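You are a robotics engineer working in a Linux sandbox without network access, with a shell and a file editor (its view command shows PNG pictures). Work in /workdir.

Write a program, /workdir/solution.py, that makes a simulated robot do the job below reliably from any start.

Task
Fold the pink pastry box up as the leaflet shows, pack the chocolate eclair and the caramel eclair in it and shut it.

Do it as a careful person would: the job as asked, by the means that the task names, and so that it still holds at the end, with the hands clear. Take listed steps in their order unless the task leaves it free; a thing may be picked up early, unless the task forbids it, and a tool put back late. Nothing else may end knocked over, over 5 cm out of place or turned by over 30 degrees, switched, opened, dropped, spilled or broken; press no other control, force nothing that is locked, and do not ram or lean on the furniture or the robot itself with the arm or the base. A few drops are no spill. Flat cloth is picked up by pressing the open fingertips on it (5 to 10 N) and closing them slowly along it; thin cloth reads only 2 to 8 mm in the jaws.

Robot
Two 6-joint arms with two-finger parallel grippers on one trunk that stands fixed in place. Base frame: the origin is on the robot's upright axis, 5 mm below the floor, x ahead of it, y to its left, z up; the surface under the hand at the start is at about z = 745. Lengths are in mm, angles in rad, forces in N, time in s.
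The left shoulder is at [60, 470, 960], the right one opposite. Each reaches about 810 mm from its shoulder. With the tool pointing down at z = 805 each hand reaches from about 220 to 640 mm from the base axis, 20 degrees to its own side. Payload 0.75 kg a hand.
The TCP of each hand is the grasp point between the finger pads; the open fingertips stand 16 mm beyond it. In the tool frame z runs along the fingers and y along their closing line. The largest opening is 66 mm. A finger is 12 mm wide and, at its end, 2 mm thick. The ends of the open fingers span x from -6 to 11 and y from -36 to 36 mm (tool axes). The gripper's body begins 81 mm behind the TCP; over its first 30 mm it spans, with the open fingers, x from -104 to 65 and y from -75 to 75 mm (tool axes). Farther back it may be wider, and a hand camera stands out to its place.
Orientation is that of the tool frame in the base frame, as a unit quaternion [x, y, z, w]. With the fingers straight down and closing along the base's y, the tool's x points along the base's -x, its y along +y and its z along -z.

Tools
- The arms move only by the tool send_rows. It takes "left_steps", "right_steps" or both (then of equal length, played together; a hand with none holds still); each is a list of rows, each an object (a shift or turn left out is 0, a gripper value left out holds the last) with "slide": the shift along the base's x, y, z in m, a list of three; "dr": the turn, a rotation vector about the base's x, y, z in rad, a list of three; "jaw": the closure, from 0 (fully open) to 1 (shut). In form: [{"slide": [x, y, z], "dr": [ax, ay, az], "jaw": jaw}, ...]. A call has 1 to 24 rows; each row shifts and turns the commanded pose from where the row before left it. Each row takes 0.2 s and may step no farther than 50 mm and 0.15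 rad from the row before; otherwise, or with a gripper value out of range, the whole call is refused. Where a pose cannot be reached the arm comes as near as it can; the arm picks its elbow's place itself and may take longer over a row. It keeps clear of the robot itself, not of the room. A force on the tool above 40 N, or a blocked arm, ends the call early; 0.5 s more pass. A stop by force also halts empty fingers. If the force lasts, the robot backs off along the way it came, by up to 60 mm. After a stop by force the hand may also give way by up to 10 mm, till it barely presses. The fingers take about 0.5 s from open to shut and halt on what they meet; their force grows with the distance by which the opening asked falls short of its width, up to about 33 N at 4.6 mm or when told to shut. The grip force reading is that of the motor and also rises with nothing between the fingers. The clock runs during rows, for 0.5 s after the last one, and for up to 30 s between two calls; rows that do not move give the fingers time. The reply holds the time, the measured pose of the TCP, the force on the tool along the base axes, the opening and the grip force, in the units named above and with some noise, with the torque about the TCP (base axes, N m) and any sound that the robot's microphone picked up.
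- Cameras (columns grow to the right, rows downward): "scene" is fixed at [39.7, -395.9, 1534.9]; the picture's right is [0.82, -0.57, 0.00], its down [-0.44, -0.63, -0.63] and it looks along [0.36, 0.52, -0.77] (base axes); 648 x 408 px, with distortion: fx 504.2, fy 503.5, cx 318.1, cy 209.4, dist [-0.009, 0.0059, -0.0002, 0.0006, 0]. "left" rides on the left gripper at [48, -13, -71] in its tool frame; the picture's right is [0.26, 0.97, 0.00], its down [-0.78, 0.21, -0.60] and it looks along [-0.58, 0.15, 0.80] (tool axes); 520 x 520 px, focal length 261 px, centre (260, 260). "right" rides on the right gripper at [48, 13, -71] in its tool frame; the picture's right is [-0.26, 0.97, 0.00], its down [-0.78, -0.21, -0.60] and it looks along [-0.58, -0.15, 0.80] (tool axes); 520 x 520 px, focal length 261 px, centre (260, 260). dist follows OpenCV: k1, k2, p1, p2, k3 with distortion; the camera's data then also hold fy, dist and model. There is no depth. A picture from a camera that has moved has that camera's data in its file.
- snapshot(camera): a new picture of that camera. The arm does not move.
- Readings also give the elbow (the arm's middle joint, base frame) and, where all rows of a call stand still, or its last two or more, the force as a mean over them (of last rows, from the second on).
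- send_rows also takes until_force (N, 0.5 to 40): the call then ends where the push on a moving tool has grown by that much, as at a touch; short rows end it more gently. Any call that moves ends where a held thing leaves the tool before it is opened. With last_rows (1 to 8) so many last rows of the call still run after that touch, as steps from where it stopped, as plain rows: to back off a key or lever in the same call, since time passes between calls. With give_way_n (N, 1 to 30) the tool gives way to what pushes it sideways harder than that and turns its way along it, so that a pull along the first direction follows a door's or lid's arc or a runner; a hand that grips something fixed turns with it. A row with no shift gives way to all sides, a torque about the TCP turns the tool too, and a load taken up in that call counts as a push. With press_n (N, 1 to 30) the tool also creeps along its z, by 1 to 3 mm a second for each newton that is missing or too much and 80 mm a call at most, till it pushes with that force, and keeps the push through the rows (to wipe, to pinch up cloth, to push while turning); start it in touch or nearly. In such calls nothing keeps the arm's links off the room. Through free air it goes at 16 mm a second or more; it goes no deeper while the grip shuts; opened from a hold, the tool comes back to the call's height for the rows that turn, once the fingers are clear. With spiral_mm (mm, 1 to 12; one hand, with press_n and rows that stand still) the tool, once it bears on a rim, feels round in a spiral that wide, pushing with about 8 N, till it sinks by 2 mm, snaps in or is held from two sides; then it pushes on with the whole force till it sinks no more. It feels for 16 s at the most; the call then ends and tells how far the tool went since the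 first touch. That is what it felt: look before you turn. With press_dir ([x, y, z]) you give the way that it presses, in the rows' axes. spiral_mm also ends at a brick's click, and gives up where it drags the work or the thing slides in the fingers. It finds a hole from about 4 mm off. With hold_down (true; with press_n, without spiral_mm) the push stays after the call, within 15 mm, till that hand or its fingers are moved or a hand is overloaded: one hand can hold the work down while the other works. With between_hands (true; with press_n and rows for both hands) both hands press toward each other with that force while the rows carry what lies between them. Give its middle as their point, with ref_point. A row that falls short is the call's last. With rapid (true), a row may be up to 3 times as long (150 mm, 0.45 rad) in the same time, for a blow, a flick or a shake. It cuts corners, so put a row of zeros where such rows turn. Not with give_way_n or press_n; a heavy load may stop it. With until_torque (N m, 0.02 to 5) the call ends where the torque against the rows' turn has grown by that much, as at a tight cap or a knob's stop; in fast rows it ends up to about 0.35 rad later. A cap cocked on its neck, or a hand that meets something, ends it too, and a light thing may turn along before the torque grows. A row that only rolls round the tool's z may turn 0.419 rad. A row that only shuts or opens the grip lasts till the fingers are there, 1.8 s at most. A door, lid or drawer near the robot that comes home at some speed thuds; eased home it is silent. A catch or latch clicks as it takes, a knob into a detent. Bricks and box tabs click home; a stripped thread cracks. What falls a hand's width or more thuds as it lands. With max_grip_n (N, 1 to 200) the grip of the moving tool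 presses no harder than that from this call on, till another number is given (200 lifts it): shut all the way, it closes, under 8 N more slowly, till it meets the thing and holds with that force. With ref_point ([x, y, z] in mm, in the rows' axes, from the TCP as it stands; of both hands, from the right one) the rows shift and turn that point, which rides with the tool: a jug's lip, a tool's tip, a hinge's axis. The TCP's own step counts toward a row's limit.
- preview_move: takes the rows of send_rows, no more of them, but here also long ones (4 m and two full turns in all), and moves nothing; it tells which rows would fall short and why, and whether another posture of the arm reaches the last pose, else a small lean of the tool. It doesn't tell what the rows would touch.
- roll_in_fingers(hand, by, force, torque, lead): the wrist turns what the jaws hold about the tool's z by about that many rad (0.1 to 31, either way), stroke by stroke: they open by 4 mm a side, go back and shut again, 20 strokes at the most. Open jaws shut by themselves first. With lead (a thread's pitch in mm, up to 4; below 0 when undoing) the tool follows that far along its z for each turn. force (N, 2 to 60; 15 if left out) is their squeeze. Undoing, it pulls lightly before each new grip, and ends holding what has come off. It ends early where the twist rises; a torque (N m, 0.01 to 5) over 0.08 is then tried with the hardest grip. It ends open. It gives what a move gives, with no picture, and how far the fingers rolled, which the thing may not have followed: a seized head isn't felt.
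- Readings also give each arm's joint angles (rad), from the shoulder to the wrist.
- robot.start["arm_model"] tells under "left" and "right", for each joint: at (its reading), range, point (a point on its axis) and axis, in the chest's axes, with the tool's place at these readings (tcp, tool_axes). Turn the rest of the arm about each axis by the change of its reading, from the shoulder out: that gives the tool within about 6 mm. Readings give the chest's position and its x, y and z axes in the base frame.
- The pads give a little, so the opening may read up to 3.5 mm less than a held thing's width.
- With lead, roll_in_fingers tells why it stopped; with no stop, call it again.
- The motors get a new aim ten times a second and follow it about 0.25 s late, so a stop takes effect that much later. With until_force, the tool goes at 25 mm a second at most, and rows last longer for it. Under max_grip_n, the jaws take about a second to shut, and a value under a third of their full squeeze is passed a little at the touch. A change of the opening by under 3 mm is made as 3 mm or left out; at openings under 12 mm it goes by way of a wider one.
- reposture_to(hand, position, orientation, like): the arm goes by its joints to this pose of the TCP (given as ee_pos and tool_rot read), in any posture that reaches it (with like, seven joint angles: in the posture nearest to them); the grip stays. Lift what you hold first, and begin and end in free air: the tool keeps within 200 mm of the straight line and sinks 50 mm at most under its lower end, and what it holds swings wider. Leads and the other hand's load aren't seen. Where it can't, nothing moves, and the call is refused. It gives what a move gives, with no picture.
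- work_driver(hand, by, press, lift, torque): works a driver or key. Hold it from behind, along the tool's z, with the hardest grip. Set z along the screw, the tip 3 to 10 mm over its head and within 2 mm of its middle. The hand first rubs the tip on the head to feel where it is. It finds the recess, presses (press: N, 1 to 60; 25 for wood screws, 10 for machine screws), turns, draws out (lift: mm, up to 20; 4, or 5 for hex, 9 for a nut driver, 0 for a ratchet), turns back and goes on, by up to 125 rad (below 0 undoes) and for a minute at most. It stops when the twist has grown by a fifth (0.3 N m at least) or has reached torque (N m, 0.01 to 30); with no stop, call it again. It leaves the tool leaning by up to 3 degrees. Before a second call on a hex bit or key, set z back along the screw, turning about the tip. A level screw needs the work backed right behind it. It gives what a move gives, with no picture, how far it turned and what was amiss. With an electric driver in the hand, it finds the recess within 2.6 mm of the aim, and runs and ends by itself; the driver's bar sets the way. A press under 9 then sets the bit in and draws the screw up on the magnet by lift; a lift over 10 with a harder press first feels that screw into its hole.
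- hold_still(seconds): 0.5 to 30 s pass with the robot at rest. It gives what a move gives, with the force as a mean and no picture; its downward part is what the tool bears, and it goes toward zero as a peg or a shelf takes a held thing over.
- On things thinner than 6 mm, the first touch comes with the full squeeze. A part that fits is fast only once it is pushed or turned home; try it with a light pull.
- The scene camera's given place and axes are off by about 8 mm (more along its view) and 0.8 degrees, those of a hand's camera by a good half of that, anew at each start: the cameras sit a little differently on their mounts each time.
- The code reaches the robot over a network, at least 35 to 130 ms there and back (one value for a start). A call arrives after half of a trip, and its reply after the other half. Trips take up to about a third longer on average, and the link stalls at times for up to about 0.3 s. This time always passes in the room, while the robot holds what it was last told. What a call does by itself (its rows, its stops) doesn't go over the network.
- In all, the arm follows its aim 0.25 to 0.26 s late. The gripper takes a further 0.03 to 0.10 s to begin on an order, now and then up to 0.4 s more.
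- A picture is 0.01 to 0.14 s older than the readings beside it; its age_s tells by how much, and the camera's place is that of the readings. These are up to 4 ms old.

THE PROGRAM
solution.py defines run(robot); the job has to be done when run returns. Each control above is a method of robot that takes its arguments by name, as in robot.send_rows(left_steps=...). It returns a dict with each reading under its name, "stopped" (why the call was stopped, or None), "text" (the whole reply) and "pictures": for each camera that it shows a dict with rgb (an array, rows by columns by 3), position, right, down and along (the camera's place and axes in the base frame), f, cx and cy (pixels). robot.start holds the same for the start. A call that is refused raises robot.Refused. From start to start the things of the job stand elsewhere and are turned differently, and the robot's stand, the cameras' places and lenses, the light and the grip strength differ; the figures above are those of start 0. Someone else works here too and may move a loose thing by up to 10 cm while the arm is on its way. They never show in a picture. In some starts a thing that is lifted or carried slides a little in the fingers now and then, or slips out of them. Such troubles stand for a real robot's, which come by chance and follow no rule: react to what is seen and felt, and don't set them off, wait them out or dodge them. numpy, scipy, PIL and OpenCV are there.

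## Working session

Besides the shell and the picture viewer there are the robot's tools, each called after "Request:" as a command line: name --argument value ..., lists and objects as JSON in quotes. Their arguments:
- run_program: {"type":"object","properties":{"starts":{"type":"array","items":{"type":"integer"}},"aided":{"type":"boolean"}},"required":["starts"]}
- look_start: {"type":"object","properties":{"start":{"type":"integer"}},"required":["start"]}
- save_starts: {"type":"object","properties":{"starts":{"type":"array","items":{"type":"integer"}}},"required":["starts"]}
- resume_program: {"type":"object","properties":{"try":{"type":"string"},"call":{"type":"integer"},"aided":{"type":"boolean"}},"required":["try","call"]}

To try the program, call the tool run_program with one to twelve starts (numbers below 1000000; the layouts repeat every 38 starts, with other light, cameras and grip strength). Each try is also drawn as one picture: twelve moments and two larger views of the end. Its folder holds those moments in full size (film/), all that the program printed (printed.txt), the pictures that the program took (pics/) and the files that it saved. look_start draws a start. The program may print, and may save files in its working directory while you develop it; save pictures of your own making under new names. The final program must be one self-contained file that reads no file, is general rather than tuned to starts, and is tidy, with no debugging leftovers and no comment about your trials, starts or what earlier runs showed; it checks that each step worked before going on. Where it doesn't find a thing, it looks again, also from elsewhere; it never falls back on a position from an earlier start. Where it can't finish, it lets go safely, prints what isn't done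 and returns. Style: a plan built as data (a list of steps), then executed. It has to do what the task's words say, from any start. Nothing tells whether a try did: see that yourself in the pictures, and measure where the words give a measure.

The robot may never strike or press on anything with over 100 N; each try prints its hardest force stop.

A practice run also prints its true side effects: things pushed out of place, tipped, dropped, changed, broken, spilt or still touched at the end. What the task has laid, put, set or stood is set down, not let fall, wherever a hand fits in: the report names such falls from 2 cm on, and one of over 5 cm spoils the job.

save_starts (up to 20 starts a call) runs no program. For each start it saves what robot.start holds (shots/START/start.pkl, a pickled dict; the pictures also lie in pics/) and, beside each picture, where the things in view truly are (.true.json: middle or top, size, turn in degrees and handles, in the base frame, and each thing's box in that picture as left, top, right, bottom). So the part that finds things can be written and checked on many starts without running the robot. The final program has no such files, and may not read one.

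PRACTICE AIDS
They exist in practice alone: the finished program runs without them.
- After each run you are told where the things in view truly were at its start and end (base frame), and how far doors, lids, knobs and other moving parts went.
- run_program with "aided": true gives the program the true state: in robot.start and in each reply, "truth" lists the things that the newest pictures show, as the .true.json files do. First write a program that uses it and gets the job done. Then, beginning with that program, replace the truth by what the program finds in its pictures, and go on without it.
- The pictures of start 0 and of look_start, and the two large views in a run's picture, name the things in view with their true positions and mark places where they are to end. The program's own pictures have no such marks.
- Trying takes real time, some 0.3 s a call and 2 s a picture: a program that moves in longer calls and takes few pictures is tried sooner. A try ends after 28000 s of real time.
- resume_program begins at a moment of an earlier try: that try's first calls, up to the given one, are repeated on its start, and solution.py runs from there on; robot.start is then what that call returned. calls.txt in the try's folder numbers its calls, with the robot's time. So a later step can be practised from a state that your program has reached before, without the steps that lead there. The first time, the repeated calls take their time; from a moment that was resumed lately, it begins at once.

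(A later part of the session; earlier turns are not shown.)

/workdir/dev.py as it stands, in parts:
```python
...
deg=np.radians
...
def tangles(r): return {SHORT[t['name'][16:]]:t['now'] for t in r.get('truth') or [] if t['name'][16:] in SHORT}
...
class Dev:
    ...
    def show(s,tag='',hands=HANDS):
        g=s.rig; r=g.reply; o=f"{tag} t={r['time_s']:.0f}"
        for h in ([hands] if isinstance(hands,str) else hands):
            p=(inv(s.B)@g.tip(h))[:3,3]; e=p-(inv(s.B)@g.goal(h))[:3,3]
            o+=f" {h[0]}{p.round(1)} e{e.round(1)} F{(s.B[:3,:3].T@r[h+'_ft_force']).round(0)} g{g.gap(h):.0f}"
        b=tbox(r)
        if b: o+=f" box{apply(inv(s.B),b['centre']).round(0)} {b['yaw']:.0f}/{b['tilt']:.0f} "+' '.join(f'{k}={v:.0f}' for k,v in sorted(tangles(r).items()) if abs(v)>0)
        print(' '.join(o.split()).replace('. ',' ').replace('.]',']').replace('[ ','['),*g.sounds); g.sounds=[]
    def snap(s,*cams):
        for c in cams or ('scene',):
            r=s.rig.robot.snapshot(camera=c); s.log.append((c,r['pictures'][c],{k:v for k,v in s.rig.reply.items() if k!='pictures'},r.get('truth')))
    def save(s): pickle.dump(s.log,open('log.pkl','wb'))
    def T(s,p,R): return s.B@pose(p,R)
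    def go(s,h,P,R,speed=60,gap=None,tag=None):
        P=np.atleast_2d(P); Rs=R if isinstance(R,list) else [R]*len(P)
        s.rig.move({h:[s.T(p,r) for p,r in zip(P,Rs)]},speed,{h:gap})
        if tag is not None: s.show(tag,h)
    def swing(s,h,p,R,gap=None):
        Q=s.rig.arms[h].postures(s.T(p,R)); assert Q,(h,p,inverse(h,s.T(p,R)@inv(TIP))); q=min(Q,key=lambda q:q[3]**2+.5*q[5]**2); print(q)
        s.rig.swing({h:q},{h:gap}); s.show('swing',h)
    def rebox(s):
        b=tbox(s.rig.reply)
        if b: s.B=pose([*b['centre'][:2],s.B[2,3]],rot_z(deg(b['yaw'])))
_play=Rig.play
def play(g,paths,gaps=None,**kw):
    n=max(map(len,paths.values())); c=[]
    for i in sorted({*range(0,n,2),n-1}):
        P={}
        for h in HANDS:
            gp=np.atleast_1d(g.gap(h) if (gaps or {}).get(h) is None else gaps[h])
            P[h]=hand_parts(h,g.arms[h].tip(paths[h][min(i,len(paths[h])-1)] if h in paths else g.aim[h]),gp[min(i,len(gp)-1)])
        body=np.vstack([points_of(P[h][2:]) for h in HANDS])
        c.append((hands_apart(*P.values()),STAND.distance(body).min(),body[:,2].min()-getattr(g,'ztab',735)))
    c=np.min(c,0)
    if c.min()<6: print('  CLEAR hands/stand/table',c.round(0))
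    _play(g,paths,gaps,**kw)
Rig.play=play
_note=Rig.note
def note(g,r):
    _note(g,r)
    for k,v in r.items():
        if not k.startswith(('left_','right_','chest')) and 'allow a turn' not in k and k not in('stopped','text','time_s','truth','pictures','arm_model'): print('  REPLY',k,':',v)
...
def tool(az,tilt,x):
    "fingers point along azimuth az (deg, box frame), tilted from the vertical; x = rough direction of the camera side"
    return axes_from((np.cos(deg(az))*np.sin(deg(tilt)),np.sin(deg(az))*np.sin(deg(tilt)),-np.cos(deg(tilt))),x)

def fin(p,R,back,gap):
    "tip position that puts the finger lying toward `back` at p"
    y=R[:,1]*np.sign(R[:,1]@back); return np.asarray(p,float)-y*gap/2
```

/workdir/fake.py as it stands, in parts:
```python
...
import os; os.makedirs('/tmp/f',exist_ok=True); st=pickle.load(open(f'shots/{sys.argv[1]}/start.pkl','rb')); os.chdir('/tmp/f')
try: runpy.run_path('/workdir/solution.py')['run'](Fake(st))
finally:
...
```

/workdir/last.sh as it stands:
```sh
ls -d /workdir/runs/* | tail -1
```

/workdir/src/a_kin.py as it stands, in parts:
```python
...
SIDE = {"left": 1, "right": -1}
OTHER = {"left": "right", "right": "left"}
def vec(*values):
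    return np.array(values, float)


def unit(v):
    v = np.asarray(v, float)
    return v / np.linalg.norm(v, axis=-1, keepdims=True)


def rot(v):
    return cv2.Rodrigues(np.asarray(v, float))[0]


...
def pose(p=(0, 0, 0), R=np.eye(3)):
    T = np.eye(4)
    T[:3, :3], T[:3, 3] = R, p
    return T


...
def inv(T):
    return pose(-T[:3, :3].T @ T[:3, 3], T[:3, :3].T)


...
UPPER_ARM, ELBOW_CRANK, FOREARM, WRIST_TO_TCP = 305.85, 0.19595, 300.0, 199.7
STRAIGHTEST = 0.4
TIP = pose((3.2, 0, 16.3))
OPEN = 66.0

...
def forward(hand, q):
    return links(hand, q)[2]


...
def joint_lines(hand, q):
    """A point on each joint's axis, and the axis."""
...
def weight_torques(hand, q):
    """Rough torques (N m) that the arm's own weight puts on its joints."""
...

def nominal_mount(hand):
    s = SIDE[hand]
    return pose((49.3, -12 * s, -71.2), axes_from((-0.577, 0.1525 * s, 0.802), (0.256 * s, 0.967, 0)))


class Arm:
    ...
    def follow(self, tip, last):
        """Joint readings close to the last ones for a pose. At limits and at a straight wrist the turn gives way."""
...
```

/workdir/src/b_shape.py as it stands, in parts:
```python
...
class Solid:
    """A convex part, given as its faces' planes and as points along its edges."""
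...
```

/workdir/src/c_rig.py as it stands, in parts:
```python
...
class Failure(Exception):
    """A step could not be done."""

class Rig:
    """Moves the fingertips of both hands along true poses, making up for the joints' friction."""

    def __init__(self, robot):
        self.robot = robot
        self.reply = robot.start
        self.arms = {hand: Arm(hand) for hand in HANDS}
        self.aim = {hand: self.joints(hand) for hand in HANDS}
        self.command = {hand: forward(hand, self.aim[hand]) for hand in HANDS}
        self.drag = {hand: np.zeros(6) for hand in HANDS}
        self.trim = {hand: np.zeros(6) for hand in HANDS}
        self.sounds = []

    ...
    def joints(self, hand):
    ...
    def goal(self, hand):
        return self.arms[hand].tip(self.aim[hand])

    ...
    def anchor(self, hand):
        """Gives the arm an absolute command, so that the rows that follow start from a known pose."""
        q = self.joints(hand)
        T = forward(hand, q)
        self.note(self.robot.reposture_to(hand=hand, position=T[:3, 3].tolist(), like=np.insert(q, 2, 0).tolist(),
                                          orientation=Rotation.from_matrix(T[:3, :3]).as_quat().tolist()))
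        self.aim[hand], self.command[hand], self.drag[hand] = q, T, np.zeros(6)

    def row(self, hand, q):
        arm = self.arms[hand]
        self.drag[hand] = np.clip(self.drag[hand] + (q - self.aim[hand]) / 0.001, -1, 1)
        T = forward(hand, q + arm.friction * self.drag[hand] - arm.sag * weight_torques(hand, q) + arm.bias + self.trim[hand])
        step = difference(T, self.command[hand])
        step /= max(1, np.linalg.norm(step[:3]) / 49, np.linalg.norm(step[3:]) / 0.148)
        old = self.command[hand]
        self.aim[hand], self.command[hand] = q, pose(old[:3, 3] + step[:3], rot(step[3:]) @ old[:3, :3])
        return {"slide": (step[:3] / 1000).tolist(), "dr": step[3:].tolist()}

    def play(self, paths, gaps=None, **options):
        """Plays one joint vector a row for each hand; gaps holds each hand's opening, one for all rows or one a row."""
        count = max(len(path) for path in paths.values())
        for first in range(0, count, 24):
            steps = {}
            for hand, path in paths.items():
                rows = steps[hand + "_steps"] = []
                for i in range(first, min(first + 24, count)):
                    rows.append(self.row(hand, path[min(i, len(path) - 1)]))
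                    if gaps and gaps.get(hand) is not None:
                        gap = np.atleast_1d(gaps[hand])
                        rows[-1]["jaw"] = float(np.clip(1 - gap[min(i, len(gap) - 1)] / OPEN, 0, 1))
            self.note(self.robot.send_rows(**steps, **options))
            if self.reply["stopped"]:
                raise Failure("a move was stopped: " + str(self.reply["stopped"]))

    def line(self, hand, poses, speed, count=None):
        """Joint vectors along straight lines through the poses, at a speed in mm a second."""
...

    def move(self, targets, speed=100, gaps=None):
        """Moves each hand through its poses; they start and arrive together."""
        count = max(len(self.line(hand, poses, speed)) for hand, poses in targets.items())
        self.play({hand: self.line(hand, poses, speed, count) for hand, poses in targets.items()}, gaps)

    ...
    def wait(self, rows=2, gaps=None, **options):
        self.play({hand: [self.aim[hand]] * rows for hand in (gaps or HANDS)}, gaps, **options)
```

```bash
cd /workdir && python3 - <<'E'
t=open('dev.py').read()
t=t.replace("def note(g,r):\n    _note(g,r)\n","CALLS=[]\ndef note(g,r):\n    _note(g,r); CALLS.append(({k:v for k,v in r.items() if k not in('pictures','text')},dict(g.command),dict(g.aim),dict(g.drag)))\n")
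t=t.replace("def save(s): pickle.dump(s.log,open('log.pkl','wb'))","def save(s): pickle.dump(s.log,open('log.pkl','wb')); pickle.dump(CALLS,open('calls.pkl','wb'))")
t=t.replace("if abs(v)>0)","if abs(v)>0.9)")
t=t.replace("; print(q)\n","\n")
open('dev.py','w').write(t)
E
cat > solution.py <<'E'
import sys; sys.path.insert(0,'/workdir')
from dev import *
def run(robot):
    d=Dev(robot); g=d.rig
    for h in HANDS: g.anchor(h)
    Rl=tool(0,12,(0,-1,0)); Rr=tool(180,35,(0,-1,0)); G=66
    d.swing('left',(-160,-60,150),Rl,G); d.swing('right',(0,-25,40),Rr,0)
    d.snap('left')
    d.go('right',(0,-25,-12),Rr,tag='hold')
    f=lambda *p:fin(p,Rl,(-1,0,0),G)
    d.rebox()
    d.go('left',f(-206,-25,10),Rl)
    d.go('left',f(-206,-25,0),Rl,30,tag='down')
    d.go('left',f(-190,-25,1),Rl,20,tag='push')
    for a in(5,10,15,20,25,30,35,40,45,50):
        r=106-a/10
        d.go('left',f(-83-r*np.cos(deg(a)),-25,r*np.sin(deg(a))),Rl,40,tag=f'a{a}')
    d.go('left',f(-220,-25,100),Rl,tag='off'); g.wait(10); d.show('','left')
    d.snap('left','scene')
    d.rebox()
    d.go('left',[f(-220,-90,130),f(-135,-90,130),f(-135,-80,10)],Rl)
    d.go('left',f(-135,-80,0),Rl,30,tag='down')
    d.go('left',f(-118,-78,1),Rl,20,tag='push')
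    for a in(10,20,30,40,50,60,70,80,90,100):
        r=37
        d.go('left',f(-80-r*np.cos(deg(a)),-78,r*np.sin(deg(a))),Rl,40,tag=f'a{a}')
    d.go('left',f(-120,-80,100),Rl,tag='off')
    g.wait(20); d.show(); d.snap('left','scene')
    d.save()
E
python3 fake.py 36
```

```text
  CLEAR hands/stand/table [ 5. 48. 18.] before a80 t=39 l[-
  CLEAR hands/stand/table [ 3. 47. 18.] before a90 t=40 l[-
  CLEAR hands/stand/table [ 3. 46. 18.] before a100 t=41 l[
  CLEAR hands/stand/table [ 5. 47. 18.] before off t=43 l[-
last: t=47 l[-87.7 -80 107 ] e[-0 -0 0.2] F[0 1 0] g66 r[-0.6 -25.7 -12.3] e[-0.6 -0.7 -0.3] F[-0 0 0] g0
```

```bash
cd /workdir && sed -i 's/(0,-25,/(12,-25,/g' solution.py && python3 fake.py 36
```

```text
  CLEAR hands/stand/table [ 5. 46. 18.] before a100 t=41 l[
last: t=47 l[-87.7 -80 107 ] e[-0 -0 0.2] F[0 1 0] g66 r[11.4 -25.7 -12.3] e[-0.6 -0.7 -0.3] F[-0 0 0] g0
```

Request:
run_program --starts '[36]' --aided true

```text
start 36: the program ran to its end; ended at 52 s after 40 calls; force stops 0; side effects: pastry box is still touched; picture: runs/013_start36/film.png
truly, at the start (base frame, mm): pink pastry box middle [356.0, 6.0, 735.0], turned -98.0 degrees; chocolate eclair middle [464.0, -342.0, 750.0], turned 168.0 degrees; pink pastry box inside top [360.0, 6.0, 736.0], turned -98.0 degrees; caramel eclair middle [477.0, -267.0, 750.0], turned 172.0 degrees; pink pastry box front wall middle [278.0, 16.0, 735.0], turned to 0.0 degrees (shut 90.0, open 0.0); pink pastry box back wall middle [435.0, -4.0, 735.0], turned to -0.0 degrees (shut 90.0, open 0.0); pink pastry box left outer wall middle [371.0, 116.0, 735.0], turned to -0.0 degrees (shut 90.0, open 0.0); pink pastry box left front ear middle [293.0, 118.0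, 735.0], turned to -0.0 degrees (shut 90.0, open 0.0); pink pastry box left back ear middle [447.0, 97.0, 735.0], turned to 0.0 degrees (shut 90.0, open 0.0); pink pastry box right outer wall middle [341.0, -104.0, 735.0], turned to -0.0 degrees (shut 90.0, open 0.0); pink pastry box left wall top middle [375.0, 147.0, 735.0], turned to -0.0 degrees (shut 90.0, open 0.0); pink pastry box right front ear middle [266.0, -85.0, 735.0], turned to -0.0 degrees (shut 90.0, open 0.0); pink pastry box right back ear middle [420.0, -106.0, 735.0], turned to 0.0 degrees (shut 90.0, open 0.0); pink pastry box right wall top middle [337.0, -135.0, 735.0], turned to -0.0 degrees (shut 90.0, open 0.0); pink pastry box left inner wall middle [379.0, 176.0, 735.0], turned to -0.0 degrees (shut 90.0, open 0.0); pink pastry box lid middle [511.0, -15.0, 735.0], turned to -0.0 degrees (shut 90.0, open 0.0)
truly, at the end (base frame, mm): pink pastry box middle [361.0, 12.0, 735.0], turned -97.0 degrees; chocolate eclair middle [464.0, -342.0, 750.0], turned 168.0 degrees; caramel eclair middle [477.0, -267.0, 750.0], turned 172.0 degrees; pink pastry box front wall middle [283.0, 22.0, 735.0], turned to 0.0 degrees (shut 90.0, open 0.0); pink pastry box right outer wall middle [346.0, -98.0, 735.0], turned to 0.0 degrees (shut 90.0, open 0.0); pink pastry box right front ear middle [271.0, -79.0, 735.0], turned to 0.0 degrees (shut 90.0, open 0.0); pink pastry box back wall middle [439.0, 2.0, 735.0], turned to -0.0 degrees (shut 90.0, open 0.0); pink pastry box left front ear middle [297.0, 124.0, 736.0], turned to 4.5 degrees (shut 90.0, open 0.0); pink pastry box right wall top middle [342.0, -128.0, 735.0], turned to -0.0 degrees (shut 90.0, open 0.0); pink pastry box right back ear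 middle [425.0, -99.0, 735.0], turned to 0.0 degrees (shut 90.0, open 0.0); pink pastry box left outer wall middle [375.0, 122.0, 735.0], turned to 0.1 degrees (shut 90.0, open 0.0); pink pastry box right inner wall middle [339.0, -158.0, 735.0], turned to -0.0 degrees (shut 90.0, open 0.0); pink pastry box left wall top middle [379.0, 153.0, 735.0], turned to 1.2 degrees (shut 90.0, open 0.0); pink pastry box left back ear middle [451.0, 104.0, 735.0], turned to 0.0 degrees (shut 90.0, open 0.0); pink pastry box left inner wall middle [383.0, 182.0, 740.0], turned to 9.6 degrees (shut 90.0, open 0.0); pink pastry box lid middle [516.0, -8.0, 735.0], turned to 0.0 degrees (shut 90.0, open 0.0)
truly, parts that move: pink pastry box front wall turns from 90 (shut) to 0 (open) degrees: 0 at the start, 0 to 0.4 on the way, 0 at the end; pink pastry box back wall turns from 90 (shut) to 0 (open) degrees: -0 at the start, -0 to -0 on the way, -0 at the end; pink pastry box left outer wall turns from 90 (shut) to 0 (open) degrees: -0 at the start, -0 to 2.4 on the way, 0.1 at the end; pink pastry box left front ear turns from 90 (shut) to 0 (open) degrees: -0 at the start, -0 to 21.5 on the way, 4.5 at the end; pink pastry box left back ear turns from 90 (shut) to 0 (open) degrees: 0 at the start, 0 to 0 on the way, 0 at the end; pink pastry box right outer wall turns from 90 (shut) to 0 (open) degrees: -0 at the start, -0 to -0 on the way, 0 at the end; pink pastry box left wall top turns from 90 (shut) to 0 (open) degrees: -0 at the start, -0 to 16.7 on the way, 1.2 at the end; pink pastry box right front ear turns from 90 (shut) to 0 (open) degrees: -0 at the start, -0 to -0 on the way, 0 at the end
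```

```bash
cd /workdir && cat $(./last.sh)/out.txt | tail -n +3
```

```text
hold t=9 r[6.5 -21 4 ] e[-5.5 4 16 ] F[9 -3 18] g0 box[-6 3 2] -98/0
down t=13 l[-173.9 -26.1 8 ] e[-0.2 -1.1 1.1] F[-4 -6 7] g66 box[-1 -0 2] -98/0
push t=15 l[-166 -23.8 7.6] e[-8.3 1.2 -0.2] F[-12 -7 8] g66 box[-1 -0 2] -98/0
a5 t=16 l[-165.8 -24 12.6] e[-10 1 -3.5] F[-9 -1 -4] g66 box[-1 -0 2] -98/0 lo=2
a10 t=17 l[-164.3 -24.1 21.7] e[-10.2 0.9 -3.4] F[-10 -1 -4] g66 box[-1 -0 2] -98/0 li=7 lt=7
a15 t=18 l[-160.6 -23.8 31.8] e[-9 1.2 -2.1] F[-9 -1 -1] g66 box[-1 -0 2] -98/0 li=13 lt=13
a20 t=19 l[-155.8 -23.9 41.1] e[-7.3 1.1 -1.3] F[-7 -1 -2] g66 box[-1 -0 2] -98/0 li=21 lt=16
a25 t=20 l[-148.9 -23.9 50.7] e[-4.4 1.1 0.1] F[-4 -1 -3] g66 box[-1 -0 2] -98/0 li=30 lo=1 lt=17
a30 t=21 l[-141 -24.8 58.6] e[-1.1 0.2 0.2] F[-1 1 -4] g66 box[-1 -0 2] -98/0 li=10 lt=1
a35 t=22 l[-134.2 -24.7 66 ] e[0.5 0.3 0.4] F[-0 -0 -3] g66 box[-1 -0 2] -98/0 li=10 lt=1
a40 t=22 l[-128.7 -24.8 72.9] e[0.1 0.2 0.5] F[0 -0 -4] g66 box[-1 -0 2] -98/0 li=10 lt=1
a45 t=24 l[-122.6 -24.6 79.4] e[-0.1 0.4 0.8] F[-0 1 -5] g66 box[-1 -0 2] -98/0 li=10 lt=1
a50 t=24 l[-115.3 -24.5 84.7] e[0.3 0.5 0.5] F[-1 -0 -3] g66 box[-1 -0 2] -98/0 li=10 lt=1
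off t=26 l[-185.9 -25 107.6] e[1.8 0 0.7] F[3 4 -2] g66 box[-1 -0 2] -98/0 li=10 lt=1
t=29 l[-187.1 -25.6 107.7] e[0.6 -0.6 0.8] F[3 6 -2] g66 box[-1 -0 2] -98/0 li=10 lt=1
down t=36 l[-103 -80.7 7.8] e[-0.2 -0.7 0.9] F[-4 -4 6] g66 box[0 0 2] -98/0 li=10 lt=1
push t=37 l[-94.2 -78.1 7.5] e[-8.4 -0.1 -0.3] F[-17 -7 12] g66 box[0 0 2] -98/0 li=10 lt=1
a10 t=38 l[-93.9 -78.2 8.6] e[-9.8 -0.2 -4.7] F[-9 1 -5] g66 box[0 0 2] -98/0 lfe=1 li=10 lt=1
a20 t=39 l[-93.7 -78.2 12.9] e[-11.3 -0.2 -6.6] F[-12 -2 -5] g66 box[0 0 2] -98/0 lfe=7 li=10 lt=1
a30 t=40 l[-92.8 -78 18.4] e[-13 -0 -6.9] F[-14 -2 -3] g66 box[0 0 2] -98/0 lfe=14 li=10 lt=1
a40 t=40 l[-89.6 -77.7 25.3] e[-13.6 0.3 -5.3] F[-14 -4 0] g66 box[1 1 2] -98/0 lfe=22 li=10 lt=1
a50 t=41 l[-71.6 -77.7 36 ] e[-0.1 0.3 0.8] F[-1 0 -4] g66 box[1 1 2] -97/0 lfe=4 li=10 lt=1
a60 t=42 l[-66.1 -77.6 39.9] e[0.1 0.4 1 ] F[-1 -1 -4] g66 box[1 1 2] -97/0 lfe=4 li=10 lt=1
a70 t=43 l[-61 -78.8 41.9] e[-0.7 -0.8 0.2] F[-5 -4 1] g66 box[1 1 2] -97/0 lfe=4 li=10 lt=1
a80 t=44 l[-54.3 -78.2 42.9] e[-0.2 -0.2 -0.4] F[-5 -4 2] g66 box[1 1 2] -97/0 lfe=4 li=10 lt=1
a90 t=44 l[-48.7 -78.1 43.8] e[-1 -0.1 -0.1] F[-5 -4 2] g66 box[1 1 2] -97/0 lfe=4 li=10 lt=1
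a100 t=45 l[-42.3 -78.4 43.7] e[-1 -0.4 0.4] F[-4 -4 0] g66 box[1 1 2] -97/0 lfe=4 li=10 lt=1
off t=47 l[-86.6 -80.7 107.8] e[1.2 -0.7 0.9] F[4 3 -1] g66 box[1 1 2] -97/0 lfe=4 li=10 lt=1
t=52 l[-87 -80.7 107.8] e[0.8 -0.7 0.9] F[5 4 -3] g66 r[13.3 -22.9 4 ] e[-6.4 4.8 16 ] F[5 -3 17] g0 box[1 1 2] -97/0 lfe=4 li=10 lt=1
```

```bash
cd /workdir
cat > kp.py <<'E'
from dev import *
C=pickle.load(open(sys.argv[1]+'/calls.pkl','rb'))
for h in HANDS:
    D=[];TT=[];W=[]
    for r,cmd,aim,drag in C[2:]:
        class R: start=r
        g=Rig(R); q=g.joints(h); a=Arm(h); c=a.follow(cmd[h]@TIP,q)[0]; c=a.follow(cmd[h]@TIP,c)[0]
        P,A=joint_lines(h,q); J=np.hstack([np.cross(A,np.array(r[h+'_ee_pos'])-P)/1000,A])
        D.append(c-q); TT.append(-J@np.r_[r[h+'_ft_force'],r[h+'_moment']]); W.append(weight_torques(h,q))
    D=np.array(D);TT=np.array(TT);W=np.array(W)
    for j in range(6):
        A=np.c_[D[:,j],np.ones(len(D))]; x=np.linalg.lstsq(A,TT[:,j],rcond=None)[0]
        print(h,j,x,'res',(A@x-TT[:,j]).std().round(3),'range mrad',(1000*D[:,j].min()).round(1),(1000*D[:,j].max()).round(1),'tau',TT[:,j].min().round(2),TT[:,j].max().round(2))
E
python3 kp.py runs/013_start36
```

```text
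left 0 [123.37   0.34] res 0.388 range mrad -9.1 21.8 tau -0.45 3.31
left 1 [52.75  0.53] res 0.902 range mrad -51.6 2.7 tau -3.98 1.42
left 2 [259.59   0.53] res 0.753 range mrad -19.2 9.3 tau -5.59 2.15
left 3 [67.02 -0.12] res 0.367 range mrad -2.5 21.2 tau -0.24 1.37
left 4 [85.74 -0.04] res 0.921 range mrad -17.0 6.4 tau -2.74 1.4
left 5 [ 1.12 -0.02] res 0.041 range mrad -18.6 8.0 tau -0.12 0.06
right 0 [83.25 -0.09] res 0.355 range mrad 0.1 7.8 tau -0.61 0.71
right 1 [256.09   1.91] res 0.525 range mrad -6.6 23.0 tau 0.59 8.86
right 2 [-19.51   1.25] res 0.495 range mrad -8.1 6.1 tau 0.16 2.38
right 3 [17.81 -0.19] res 0.056 range mrad -2.2 3.8 tau -0.32 -0.08
right 4 [-19.32  -0.95] res 0.285 range mrad -15.4 2.3 tau -1.13 0.25
right 5 [-0.68 -0.02] res 0.023 range mrad -4.2 3.7 tau -0.07 0.02
```

```bash
cd /workdir && cat >> kp.py <<'E'
    if h=='left':
        for d_,t_,c_ in list(zip(D,TT,C[2:]))[:34]: print((1000*d_).round(0),t_.round(1),c_[0][h+'_ft_force'],c_[0][h+'_moment'])
E
python3 kp.py runs/013_start36 | sed -n 9,40p
```

```text
[ -2. -37.   1.  -2.  -5.   4.] [ 0.2  0.   1.7 -0.1  0.9 -0. ] [4.2, -3.9, -0.3] [0.15, 0.11, -0.01]
[ -4.  -3. -12.   4.  -7.  -5.] [-0.4 -0.  -1.3  0.  -0.9  0. ] [-3.3, 1.7, 2.0] [0.07, 0.12, -0.05]
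[ -2.   0.  -8.   2. -13.  -5.] [-0.   1.4 -1.6  0.1 -1.4 -0.1] [-5.0, 4.4, 7.4] [0.28, 0.15, 0.03]
[ 19.   2. -19.   8.   0.   1.] [ 2.5  0.6 -3.9  1.  -1.9 -0.1] [-5.7, 13.2, 7.8] [0.33, -0.04, 0.06]
[ 22. -47. -12.  11.  -8.   8.] [ 2.9 -2.8 -3.3  1.2 -0.6  0. ] [0.1, 9.3, -4.2] [0.14, -0.14, 0.02]
[ 21. -45. -13.  13.  -8.   3.] [ 3.1 -2.7 -3.4  1.3 -0.8 -0. ] [0.0, 10.0, -3.6] [0.21, -0.07, 0.03]
[ 18. -42. -13.  14.  -7.  -3.] [ 2.8 -1.6 -2.6  1.1 -0.7 -0. ] [0.1, 9.0, -1.3] [0.16, -0.04, 0.04]
[ 14. -40. -12.  14.  -5.  -6.] [ 2.2 -1.7 -2.3  0.9 -0.6 -0. ] [0.1, 7.0, -2.2] [0.14, -0.06, 0.05]
[  8. -39. -10.  14.  -4.  -9.] [ 1.1 -1.5 -1.6  0.5 -0.3 -0. ] [-0.2, 3.6, -2.6] [0.06, -0.06, 0.06]
[  1. -40.  -7.  11.  -3.  -8.] [ 0.4 -1.4 -0.8  0.3  0.1  0. ] [0.6, 0.6, -3.7] [-0.04, -0.15, 0.01]
[  1. -41.  -7.   1.   0.  -2.] [ 0.1 -1.3 -0.8  0.1  0.1 -0. ] [-0.1, 0.2, -3.3] [-0.07, -0.12, 0.05]
[  1. -40.  -9.   3.   2.  -5.] [ 0.  -1.6 -1.   0.1  0.  -0. ] [-0.2, 0.0, -4.0] [-0.1, -0.09, 0.07]
[  0. -39.  -8.   7.   1.  -9.] [ 0.3 -1.8 -0.8  0.1  0.2 -0. ] [0.9, -0.1, -4.6] [-0.12, -0.11, 0.08]
[  1. -39. -10.   3.   6.  -0.] [ 0.3 -1.2 -0.8  0.2  0.   0. ] [0.1, 0.8, -2.9] [-0.08, -0.12, 0.01]
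[ -8. -40.   9.   7.  -3. -12.] [ 0.  -0.3  1.4 -0.1  1.1  0. ] [3.9, -3.4, -2.4] [-0.05, -0.15, 0.01]
[ -5. -38.   6.   6.  -5.  -9.] [ 0.4  0.1  2.2 -0.1  1.4  0. ] [5.5, -3.6, -1.7] [-0.09, -0.12, -0.01]
[ -6.  -2.  -7.  13.  -9. -19.] [-0.2 -0.5 -1.9  0.1 -1.1  0. ] [-3.1, 3.9, 1.5] [0.1, 0.11, -0.04]
[ -3.  -1.  -5.   7. -15.  -9.] [-0.1  1.  -1.5  0.1 -1.2 -0. ] [-3.5, 4.6, 5.8] [0.24, 0.14, -0.04]
[ 14.   3. -19.  12. -12.  -8.] [ 2.7  1.3 -5.   1.1 -2.7 -0.1] [-4.9, 17.7, 11.8] [0.58, -0.15, 0.12]
[ 18. -47. -17.   7.  -9.   4.] [ 3.  -3.3 -3.5  1.  -0.7 -0.1] [2.1, 8.9, -5.2] [0.09, -0.07, 0.08]
[ 19. -52. -16.  11. -12.   1.] [ 2.8 -4.  -5.3  1.1 -1.6 -0.1] [-0.7, 12.2, -4.7] [0.12, -0.05, 0.06]
[ 21. -50. -19.  16. -13.  -3.] [ 3.3 -3.5 -5.3  1.4 -1.8 -0. ] [-0.1, 13.8, -3.1] [0.19, -0.06, 0.02]
[ 21. -46. -19.  21. -17. -13.] [ 2.9 -2.5 -5.6  1.2 -2.3 -0.1] [-2.2, 14.9, 0.2] [0.28, 0.0, 0.11]
[  1. -40.  -5.  10.  -5. -11.] [ 0.3 -2.  -1.2  0.2 -0.1 -0. ] [0.2, 0.9, -4.5] [-0.09, -0.08, 0.03]
[  1. -36.  -8.   7.   1.  -8.] [ 0.1 -1.8 -1.3  0.2 -0.2  0. ] [-0.4, 1.1, -3.9] [-0.08, -0.11, 0.0]
[  1.  -2. -10.   3.  -2.  -5.] [ 0.2 -0.5 -2.   0.1 -0.9 -0. ] [-2.9, 5.1, 0.7] [-0.15, -0.09, 0.06]
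[  1.  -4. -10.   3.   3.  -6.] [-0.2 -0.3 -2.1  0.1 -1.1 -0.1] [-3.8, 5.2, 1.5] [-0.09, -0.08, 0.08]
[  2.  -2. -12.   4.   3.  -5.] [-0.   0.3 -1.7  0.1 -1.  -0. ] [-3.3, 5.3, 2.5] [-0.13, -0.09, 0.05]
[  1.  -2. -11.   6.  -0.  -8.] [-0.4 -0.7 -2.1  0.  -1.  -0. ] [-3.7, 4.6, 0.4] [-0.11, -0.06, 0.04]
[ -9. -37.   4.   8.   1. -18.] [-0.2  0.1  1.7 -0.2  1.1 -0.1] [2.4, -4.7, -1.4] [-0.1, -0.11, 0.09]
[ -8. -37.   4.   8.   1. -17.] [ 0.  -0.4  1.6 -0.2  1.2 -0. ] [3.3, -5.1, -2.6] [-0.1, -0.07, 0.07]
right 0 [83.25 -0.09] res 0.355 range mrad 0.1 7.8 tau -0.61 0.71
```

```bash
cd /workdir && cat > src/b_tbox.py <<'E'


# ---------------------------------------------------------------- the box
# Box frame: the origin is under the floor's middle, x runs to the right, y toward the lid and z up.

CARD = 3.0


class Panel:
    """A convex piece of the blank, given as it lies flat, and the crease that joins it to its parent."""

    def __init__(self, parent, crease, outline):
        self.parent = parent
        self.outline = np.array(outline, float)
        self.pivot = vec(*crease, CARD / 2)
        self.axis = np.cross(unit((*crease, 0)), (0, 0, 1)) if parent else None
        self.solid = Solid(np.vstack([np.c_[self.outline, np.full(len(outline), z)] for z in (0, CARD)]))


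def mirrored(half):
    return half + [(-x, y) for x, y in reversed(half)]


PANELS = {
    "floor": Panel(None, (0, 0), mirrored([(83.2, -51.5), (83.2, 51.5)])),
    "front": Panel("floor", (0, -51.5), mirrored([(80, -106.5), (80, -51.5)])),
    "back": Panel("floor", (0, 51.5), mirrored([(80, 51.5), (80, 106.5)])),
    "lid": Panel("back", (0, 106.5), mirrored([(71.9, 106.5), (71.9, 206.1)])),
    "flap": Panel("lid", (0, 206.1), mirrored([(67.3, 206.1), (67.2, 233.7), (65.4, 241.4), (60.8, 248), (54.5, 252.4), (46.5, 254.5)])),
}
PANELS.update({
    f"{hand} {name}": Panel(parent.format(hand), vec(-SIDE[hand] * crease, 0), np.array(outline) * (-SIDE[hand], 1))
    for hand in HANDS for name, parent, crease, outline in (
        ("front ear", "front", 80, [(80, -104.5), (102, -103.1), (127.3, -88.7), (127.3, -58.9), (122.4, -54.6), (80, -55)]),
        ("back ear", "back", 80, [(80, 55), (122.4, 54.6), (127.3, 58.9), (127.3, 88.7), (102, 103.1), (80, 104.5)]),
        ("outer", "floor", 83.2, [(83.2, -53), (138.3, -53), (138.3, 53), (83.2, 53)]),
        ("top", "{} outer", 138.3, [(138.3, -49), (145.1, -48.7), (145.1, 48.7), (138.3, 49)]),
        ("inner", "{} top", 145.1, [(145.1, -48.7), (198.1, -46), (198.1, 46), (145.1, 48.7)]),
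        ("wing", "lid", 71.9, [(71.9, 108.8), (83.6, 112.1), (94.1, 119), (106.5, 132.7), (117.8, 151.3), (117.7, 183.4), (71.9, 199.5)]))})


def folded(angles):
    """Each panel's pose in the box frame, for crease angles in degrees."""
    frames = {"floor": np.eye(4)}
    for name, panel in PANELS.items():
        if panel.parent:
            R = rot(panel.axis * np.radians(angles.get(name, 0)))
            frames[name] = frames[panel.parent] @ pose(panel.pivot - R @ panel.pivot, R)
    return frames


def box_parts(place, angles):
    return [(PANELS[name].solid, place @ T) for name, T in folded(angles).items()]
E
python3 - <<'E'
t=open('/workdir/src/a_kin.py').read()
t=t.replace("STRAIGHTEST = 0.4\n","STRAIGHTEST = 0.4\nSOFTNESS = vec(7, 4.2, 2.7, 12, 6, 20) / 1000\n")
t=t.replace('''def nominal_mount''','''def spring_travel(hand, q, force):
    """How far beyond their readings the joints must be aimed for the fingertips to push with a force."""
    points, axes = joint_lines(hand, q)
    return SOFTNESS * (np.cross(axes, (forward(hand, q) @ TIP)[:3, 3] - points) @ force) / 1000


def nominal_mount''')
open('/workdir/src/a_kin.py','w').write(t)
t=open('/workdir/src/c_rig.py').read()
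t=t.replace("        self.trim = {hand: np.zeros(6) for hand in HANDS}\n","        self.force = {hand: np.zeros(3) for hand in HANDS}\n")
t=t.replace('''    def row(self, hand, q):
        arm = self.arms[hand]
        self.drag[hand] = np.clip(self.drag[hand] + (q - self.aim[hand]) / 0.001, -1, 1)
        T = forward(hand, q + arm.friction * self.drag[hand] - arm.sag * weight_torques(hand, q) + arm.bias + self.trim[hand])
''','''    def row(self, hand, q, force):
        arm = self.arms[hand]
        loaded = q + spring_travel(hand, q, force)
        change = loaded - self.aim[hand] - spring_travel(hand, self.aim[hand], self.force[hand])
        self.drag[hand], self.force[hand] = np.clip(self.drag[hand] + change / 0.001, -1, 1), force
        T = forward(hand, loaded + arm.friction * self.drag[hand] - arm.sag * weight_torques(hand, q) + arm.bias)
''')
t=t.replace("def play(self, paths, gaps=None, **options):","def play(self, paths, gaps=None, forces=None, **options):")
t=t.replace('''        count = max(len(path) for path in paths.values())
        for first''','''        count = max(len(path) for path in paths.values())
        pushes = {hand: ramp([self.force[hand], *np.atleast_2d((forces or {}).get(hand, self.force[hand]))], count) for hand in paths}
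        for first''')
t=t.replace("self.row(hand, path[min(i, len(path) - 1)])","self.row(hand, path[min(i, len(path) - 1)], pushes[hand][i])")
t=t.replace("def move(self, targets, speed=100, gaps=None):","def move(self, targets, speed=100, gaps=None, forces=None, rows=1):")
t=t.replace("count = max(len(self.line(hand, poses, speed)) for hand, poses in targets.items())","count = max(rows, *(len(self.line(hand, poses, speed)) for hand, poses in targets.items()))")
t=t.replace("for hand, poses in targets.items()}, gaps)","for hand, poses in targets.items()}, gaps, forces)")
t=t.replace('''class Rig:''','''def ramp(values, count):
    """So many even steps through a list of vectors, leaving out the first."""
    at = np.linspace(0, len(values) - 1, count + 1)[1:]
    return np.column_stack([np.interp(at, range(len(values)), column) for column in np.transpose(values)])


class Rig:''')
t=t.replace('''            if self.reply["stopped"]:
''','''            if any("out of reach" in key for key in self.reply):
                raise Failure("a move fell short")
            if self.reply["stopped"]:
''')
open('/workdir/src/c_rig.py','w').write(t)
t=open('/workdir/dev.py').read()
t=t.replace("def play(g,paths,gaps=None,**kw):","def play(g,paths,gaps=None,forces=None,**kw):").replace("_play(g,paths,gaps,**kw)","_play(g,paths,gaps,forces,**kw)")
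t=t.replace('''    def go(s,h,P,R,speed=60,gap=None,tag=None):
        P=np.atleast_2d(P); Rs=R if isinstance(R,list) else [R]*len(P)
        s.rig.move({h:[s.T(p,r) for p,r in zip(P,Rs)]},speed,{h:gap})
''','''    def go(s,h,P,R,speed=60,gap=None,tag=None,F=(0,0,0),rows=1,counter=.6):
        P=np.atleast_2d(P); Rs=R if isinstance(R,list) else [R]*len(P); g=s.rig
        F=np.atleast_2d(F)@s.B[:3,:3].T; tg={h:[s.T(p,r) for p,r in zip(P,Rs)]}; fs={h:F}; o=OTHER[h]
        if g.force[o][2]<-3 and (np.abs(F[:,:2]).max()>0 or np.abs(g.force[o][:2]).max()>0):
            tg[o]=[g.goal(o)]; fs[o]=np.c_[-counter*F[:,:2],np.full(len(F),g.force[o][2])]
        g.move(tg,speed,{h:gap},fs,rows)
''')
t=t.replace('''    def rebox(s):''','''    def hold(s,h,x,y,R,P=16,z=4):
        s.go(h,(x,y,z+15),R); s.go(h,(x,y,z),R,40); s.go(h,(x,y,z),R,F=(0,0,-P),rows=3,tag='hold')
    def unhold(s,h,up=20):
        T=inv(s.B)@s.rig.goal(h); s.go(h,T[:3,3],T[:3,:3],rows=2); s.go(h,T[:3,3]+(0,0,up),T[:3,:3])
    def rebox(s):''')
open('/workdir/dev.py','w').write(t)
E
cat > solution.py <<'E'
import sys; sys.path.insert(0,'/workdir')
from dev import *
def pry(d,h,hx,L,y,N,top,G=66):
    s=-SIDE[h]; R=tool(90+90*s,12,(0,-1,0)); f=lambda x,z:fin((s*x,y,z),R,(s,0,0),G)
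    d.go(h,[f(hx+L+8,40),f(hx+L+8,8)],R,100,gap=G)
    d.go(h,f(hx+L+7,0),R,30)
    d.go(h,f(hx+L,0),R,20)
    d.go(h,f(hx+L,0),R,F=(-s*N,0,0),rows=3,tag='push')
    for A in np.array_split(np.arange(5,top+1,5),3):
        c,sn=np.cos(deg(A)),np.sin(deg(A)); Ft=2.5
        d.go(h,[f(hx+L*a,1+L*b) for a,b in zip(c,sn)],R,30,F=[(-s*(N*a+Ft*b),0,-N*b+Ft*a) for a,b in zip(c,sn)],tag=f'a{A[-1]}')
    d.go(h,f(hx+L+8,1+L*sn[-1]),R,rows=3,tag='off')
def run(robot):
  d=Dev(robot); g=d.rig
  try:
    for h in HANDS: g.anchor(h)
    Rl=tool(0,12,(0,-1,0)); Rr=tool(180,35,(0,-1,0)); G=66
    d.swing('left',(-160,-60,150),Rl,G); d.swing('right',(30,-74,40),Rr,0)
    d.snap('left')
    d.hold('right',30,-74,Rr); d.rebox()
    pry(d,'left',80,47.3,-74,9,45)
    R=tool(0,57,(0,-1,0)); f=lambda *p:fin(p,R,(0,0,-1),G)
    d.go('left',f(-145,-95,20),R,100)
    d.unhold('right'); d.hold('right',-30,20,Rr); d.rebox()
    d.go('left',f(-135,-95,2),R,tag='low')
    d.go('left',f(-92,-95,2),R,tag='under')
    d.go('left',f(-75,-95,7),R,30,F=(2,0,2),tag='in')
    d.snap('left','scene')
    for a in(20,40,60,80,90,60,100,70,110,70,120,70):
        c,s=np.cos(deg(a)),np.sin(deg(a)); Ft=6 if a not in(70,) else 0
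        d.go('left',f(-72,-51.5-42*c-6.5,1.5+42*s),R,30,F=(0,Ft*s,Ft*c),tag=f'a{a}')
    g.wait(20); d.show(); d.snap('left','scene')
  finally: d.save()
E
python3 fake.py 36
```

```text
last: t=50 l[-54 -72.4 68.7] e[-0 -0 0.1] F[0 1 0] g66 r[-16.2 10.8 -25.9] e[13.8 -9.2 -29.9] F[-0 0 0] g0
```

Request:
run_program --starts '[36]' --aided true

```text
start 36: the program ran to its end; ended at 56 s after 42 calls; force stops 0; side effects: pastry box is still touched; picture: runs/014_start36/film.png
truly, at the start (base frame, mm): pink pastry box middle [356.0, 6.0, 735.0], turned -98.0 degrees; chocolate eclair middle [464.0, -342.0, 750.0], turned 168.0 degrees; pink pastry box inside top [360.0, 6.0, 736.0], turned -98.0 degrees; caramel eclair middle [477.0, -267.0, 750.0], turned 172.0 degrees; pink pastry box front wall middle [278.0, 16.0, 735.0], turned to 0.0 degrees (shut 90.0, open 0.0); pink pastry box back wall middle [435.0, -4.0, 735.0], turned to -0.0 degrees (shut 90.0, open 0.0); pink pastry box left outer wall middle [371.0, 116.0, 735.0], turned to -0.0 degrees (shut 90.0, open 0.0); pink pastry box left front ear middle [293.0, 118.0, 735.0], turned to -0.0 degrees (shut 90.0, open 0.0); pink pastry box left back ear middle [447.0, 97.0, 735.0], turned to 0.0 degrees (shut 90.0, open 0.0); pink pastry box right outer wall middle [341.0, -104.0, 735.0], turned to -0.0 degrees (shut 90.0, open 0.0); pink pastry box left wall top middle [375.0, 147.0, 735.0], turned to -0.0 degrees (shut 90.0, open 0.0); pink pastry box right front ear middle [266.0, -85.0, 735.0], turned to -0.0 degrees (shut 90.0, open 0.0); pink pastry box right back ear middle [420.0, -106.0, 735.0], turned to 0.0 degrees (shut 90.0, open 0.0); pink pastry box right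 wall top middle [337.0, -135.0, 735.0], turned to -0.0 degrees (shut 90.0, open 0.0); pink pastry box left inner wall middle [379.0, 176.0, 735.0], turned to -0.0 degrees (shut 90.0, open 0.0); pink pastry box lid middle [511.0, -15.0, 735.0], turned to -0.0 degrees (shut 90.0, open 0.0)
truly, at the end (base frame, mm): pink pastry box middle [371.0, -6.0, 735.0], turned -75.0 degrees; chocolate eclair middle [465.0, -343.0, 750.0], turned 168.0 degrees; pink pastry box inside top [375.0, -5.0, 736.0], turned -75.0 degrees; caramel eclair middle [478.0, -268.0, 750.0], turned 172.0 degrees; pink pastry box back wall middle [448.0, 14.0, 735.0], turned to 0.0 degrees (shut 90.0, open 0.0); pink pastry box left front ear middle [270.0, 73.0, 735.0], turned to 0.7 degrees (shut 90.0, open 0.0); pink pastry box left outer wall middle [343.0, 101.0, 735.0], turned to 0.0 degrees (shut 90.0, open 0.0); pink pastry box left back ear middle [420.0, 112.0, 735.0], turned to 0.1 degrees (shut 90.0, open 0.0); pink pastry box left wall top middle [335.0, 131.0, 735.0], turned to -0.0 degrees (shut 90.0, open 0.0); pink pastry box front wall middle [295.0, -26.0, 735.0], turned to 0.0 degrees (shut 90.0, open 0.0); pink pastry box left inner wall middle [327.0, 160.0, 735.0], turned to -0.0 degrees (shut 90.0, open 0.0); pink pastry box right outer wall middle [399.0, -114.0, 735.0], turned to 0.0 degrees (shut 90.0, open 0.0); pink pastry box lid middle [522.0, 33.0, 735.0], turned to -0.0 degrees (shut 90.0, open 0.0); pink pastry box right back ear middle [472.0, -86.0, 735.0], turned to 0.0 degrees (shut 90.0, open 0.0); pink pastry box left lid wing middle [499.0, 122.0, 735.0], turned to 0.0 degrees (shut 90.0, open 0.0); pink pastry box right front ear middle [322.0, -125.0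, 735.0], turned to 0.0 degrees (shut 90.0, open 0.0)
truly, parts that move: pink pastry box front wall turns from 90 (shut) to 0 (open) degrees: 0 at the start, 0 to 0 on the way, 0 at the end; pink pastry box back wall turns from 90 (shut) to 0 (open) degrees: -0 at the start, -0 to -0 on the way, 0 at the end; pink pastry box left outer wall turns from 90 (shut) to 0 (open) degrees: -0 at the start, -0 to 0.1 on the way, 0 at the end; pink pastry box left front ear turns from 90 (shut) to 0 (open) degrees: -0 at the start, -0 to 1.2 on the way, 0.7 at the end; pink pastry box left back ear turns from 90 (shut) to 0 (open) degrees: 0 at the start, 0 to 0.1 on the way, 0.1 at the end; pink pastry box right outer wall turns from 90 (shut) to 0 (open) degrees: -0 at the start, -0 to 0.2 on the way, 0 at the end; pink pastry box left wall top turns from 90 (shut) to 0 (open) degrees: -0 at the start, -0 to -0 on the way, -0 at the end; pink pastry box right front ear turns from 90 (shut) to 0 (open) degrees: -0 at the start, -0 to -0 on the way, 0 at the end
```

```bash
cd /workdir && cat $(./last.sh)/out.txt | tail -n +3
```

```text
hold t=11 r[30.1 -73.9 4.2] e[0.1 0.1 0.2] F[-2 0 16] g0 box[-1 1 2] -98/0
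push t=17 l[-93.3 -73.8 9.2] e[1.8 0.2 2.4] F[-8 1 -2] g66 box[1 0 2] -98/0
a15 t=18 l[-83.6 -76.3 25.1] e[9.8 -2.3 5 ] F[-1 0 -5] g66 box[2 -1 2] -98/0 lfe=1
a30 t=19 l[-80.9 -77.8 33.4] e[7.7 -3.8 1.9] F[0 -0 -4] g66 box[2 -2 2] -98/0 lfe=1
a45 t=20 l[-74.8 -78.7 40.9] e[6.3 -4.7 -0.4] F[-1 -1 -4] g66 box[2 -2 2] -98/0 lfe=1
off t=22 l[-103.2 -75.3 42.2] e[-0.1 -1.3 0.9] F[4 5 -2] g66 box[3 -2 2] -98/0 lfe=1
hold t=30 r[-28.7 20.6 3.7] e[1.3 0.6 -0.3] F[-4 3 21] g0 box[3 -2 2] -98/0 lfe=1
low t=31 l[-119.3 -95.7 30.1] e[-2.2 -0.7 0.4] F[-8 -7 12] g65 box[0 0 2] -98/0 lfe=1
under t=33 l[-78.1 -93.8 30.3] e[-4.1 1.2 0.6] F[-9 -5 9] g66 box[9 14 2] -84/0
in t=34 l[-56.2 -96 37.2] e[0.9 -1 2.5] F[-0 -1 -4] g66 box[11 21 2] -75/0
a20 t=35 l[-52.5 -91.9 52.4] e[1.5 5.5 8.8] F[2 4 -6] g66 box[10 20 2] -75/0
a40 t=36 l[-53 -82.8 63.5] e[1 7.4 7.3] F[-1 -1 -4] g66 box[10 20 2] -75/0
a60 t=38 l[-54.9 -70.8 72.4] e[-0.8 8.2 6.8] F[-0 -2 -4] g66 box[10 20 2] -75/0
a80 t=39 l[-57.3 -57.2 73.4] e[-3.3 8.1 2.8] F[-1 -4 3] g66 box[10 20 2] -75/0
a90 t=40 l[-57 -50.3 72.8] e[-3 7.7 1.7] F[-1 -4 3] g66 box[10 20 2] -75/0
a60 t=41 l[-55.3 -69.6 72.3] e[-1.3 9.4 6.8] F[2 3 -4] g66 box[10 20 2] -75/0
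a100 t=43 l[-57.1 -43.6 71.1] e[-3 7.1 0.6] F[-3 -3 3] g66 box[10 20 2] -75/0
a70 t=44 l[-54.5 -72.5 68.8] e[-0.4 -0.2 0.2] F[1 4 -5] g66 box[10 20 2] -75/0
a110 t=46 l[-57.8 -37.4 68.4] e[-3.7 6.2 -0.3] F[-2 -4 3] g66 box[9 18 2] -75/0
a70 t=47 l[-54.8 -72.1 68.6] e[-0.7 0.2 -0 ] F[2 5 -5] g66 box[9 18 2] -75/0
a120 t=49 l[-58.8 -31.8 62.6] e[-4.7 5.2 -3 ] F[-2 -4 2] g66 box[9 17 2] -75/0
a70 t=51 l[-54.4 -72.1 69.2] e[-0.4 0.3 0.6] F[2 4 -5] g66 box[8 17 2] -75/0
t=56 l[-54.4 -72 69.3] e[-0.4 0.3 0.7] F[2 4 -4] g66 r[-31.2 24.2 4 ] e[2 2.6 0 ] F[1 2 6] g0 box[8 17 2] -75/0
```

```bash
cd /workdir && python3 - <<'E'
t=open('/workdir/src/c_rig.py').read()
t=t.replace('''        self.drag[hand], self.force[hand] = np.clip''','''        if self.force[hand][2] == force[2] < -10 and np.abs(q - self.aim[hand]).max() < 1e-4:
            change[1] = 0
        self.drag[hand], self.force[hand] = np.clip''')
open('/workdir/src/c_rig.py','w').write(t)
t=open('/workdir/dev.py').read()
t=t.replace("g.force[o][2]<-3","g.force[o][2]<-8")
open('/workdir/dev.py','w').write(t)
t=open('/workdir/solution.py').read()
t=t.replace("f(hx+L+7,0),R,30)","f(hx+L+7,0),R,30,F=(0,0,-3),tag='down')").replace("f(hx+L,0),R,20)","f(hx+L,0),R,20,F=(-s*3,0,-3),tag='touch')").replace("F=(-s*N,0,0),rows=3","F=(-s*N,0,-3),rows=3")
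t=t.replace("    R=tool(0,57","    assert tangles(g.reply).get('lfe',20)>8\n    R=tool(0,57").replace("-95,2)","-95,3)")
open('/workdir/solution.py','w').write(t)
E
python3 fake.py 36
```

```text
last: t=50 l[-54 -72.4 68.7] e[-0 -0 0.1] F[0 1 0] g66 r[-16.2 10.9 -25.8] e[13.8 -9.1 -29.8] F[-0 0 0] g0
```

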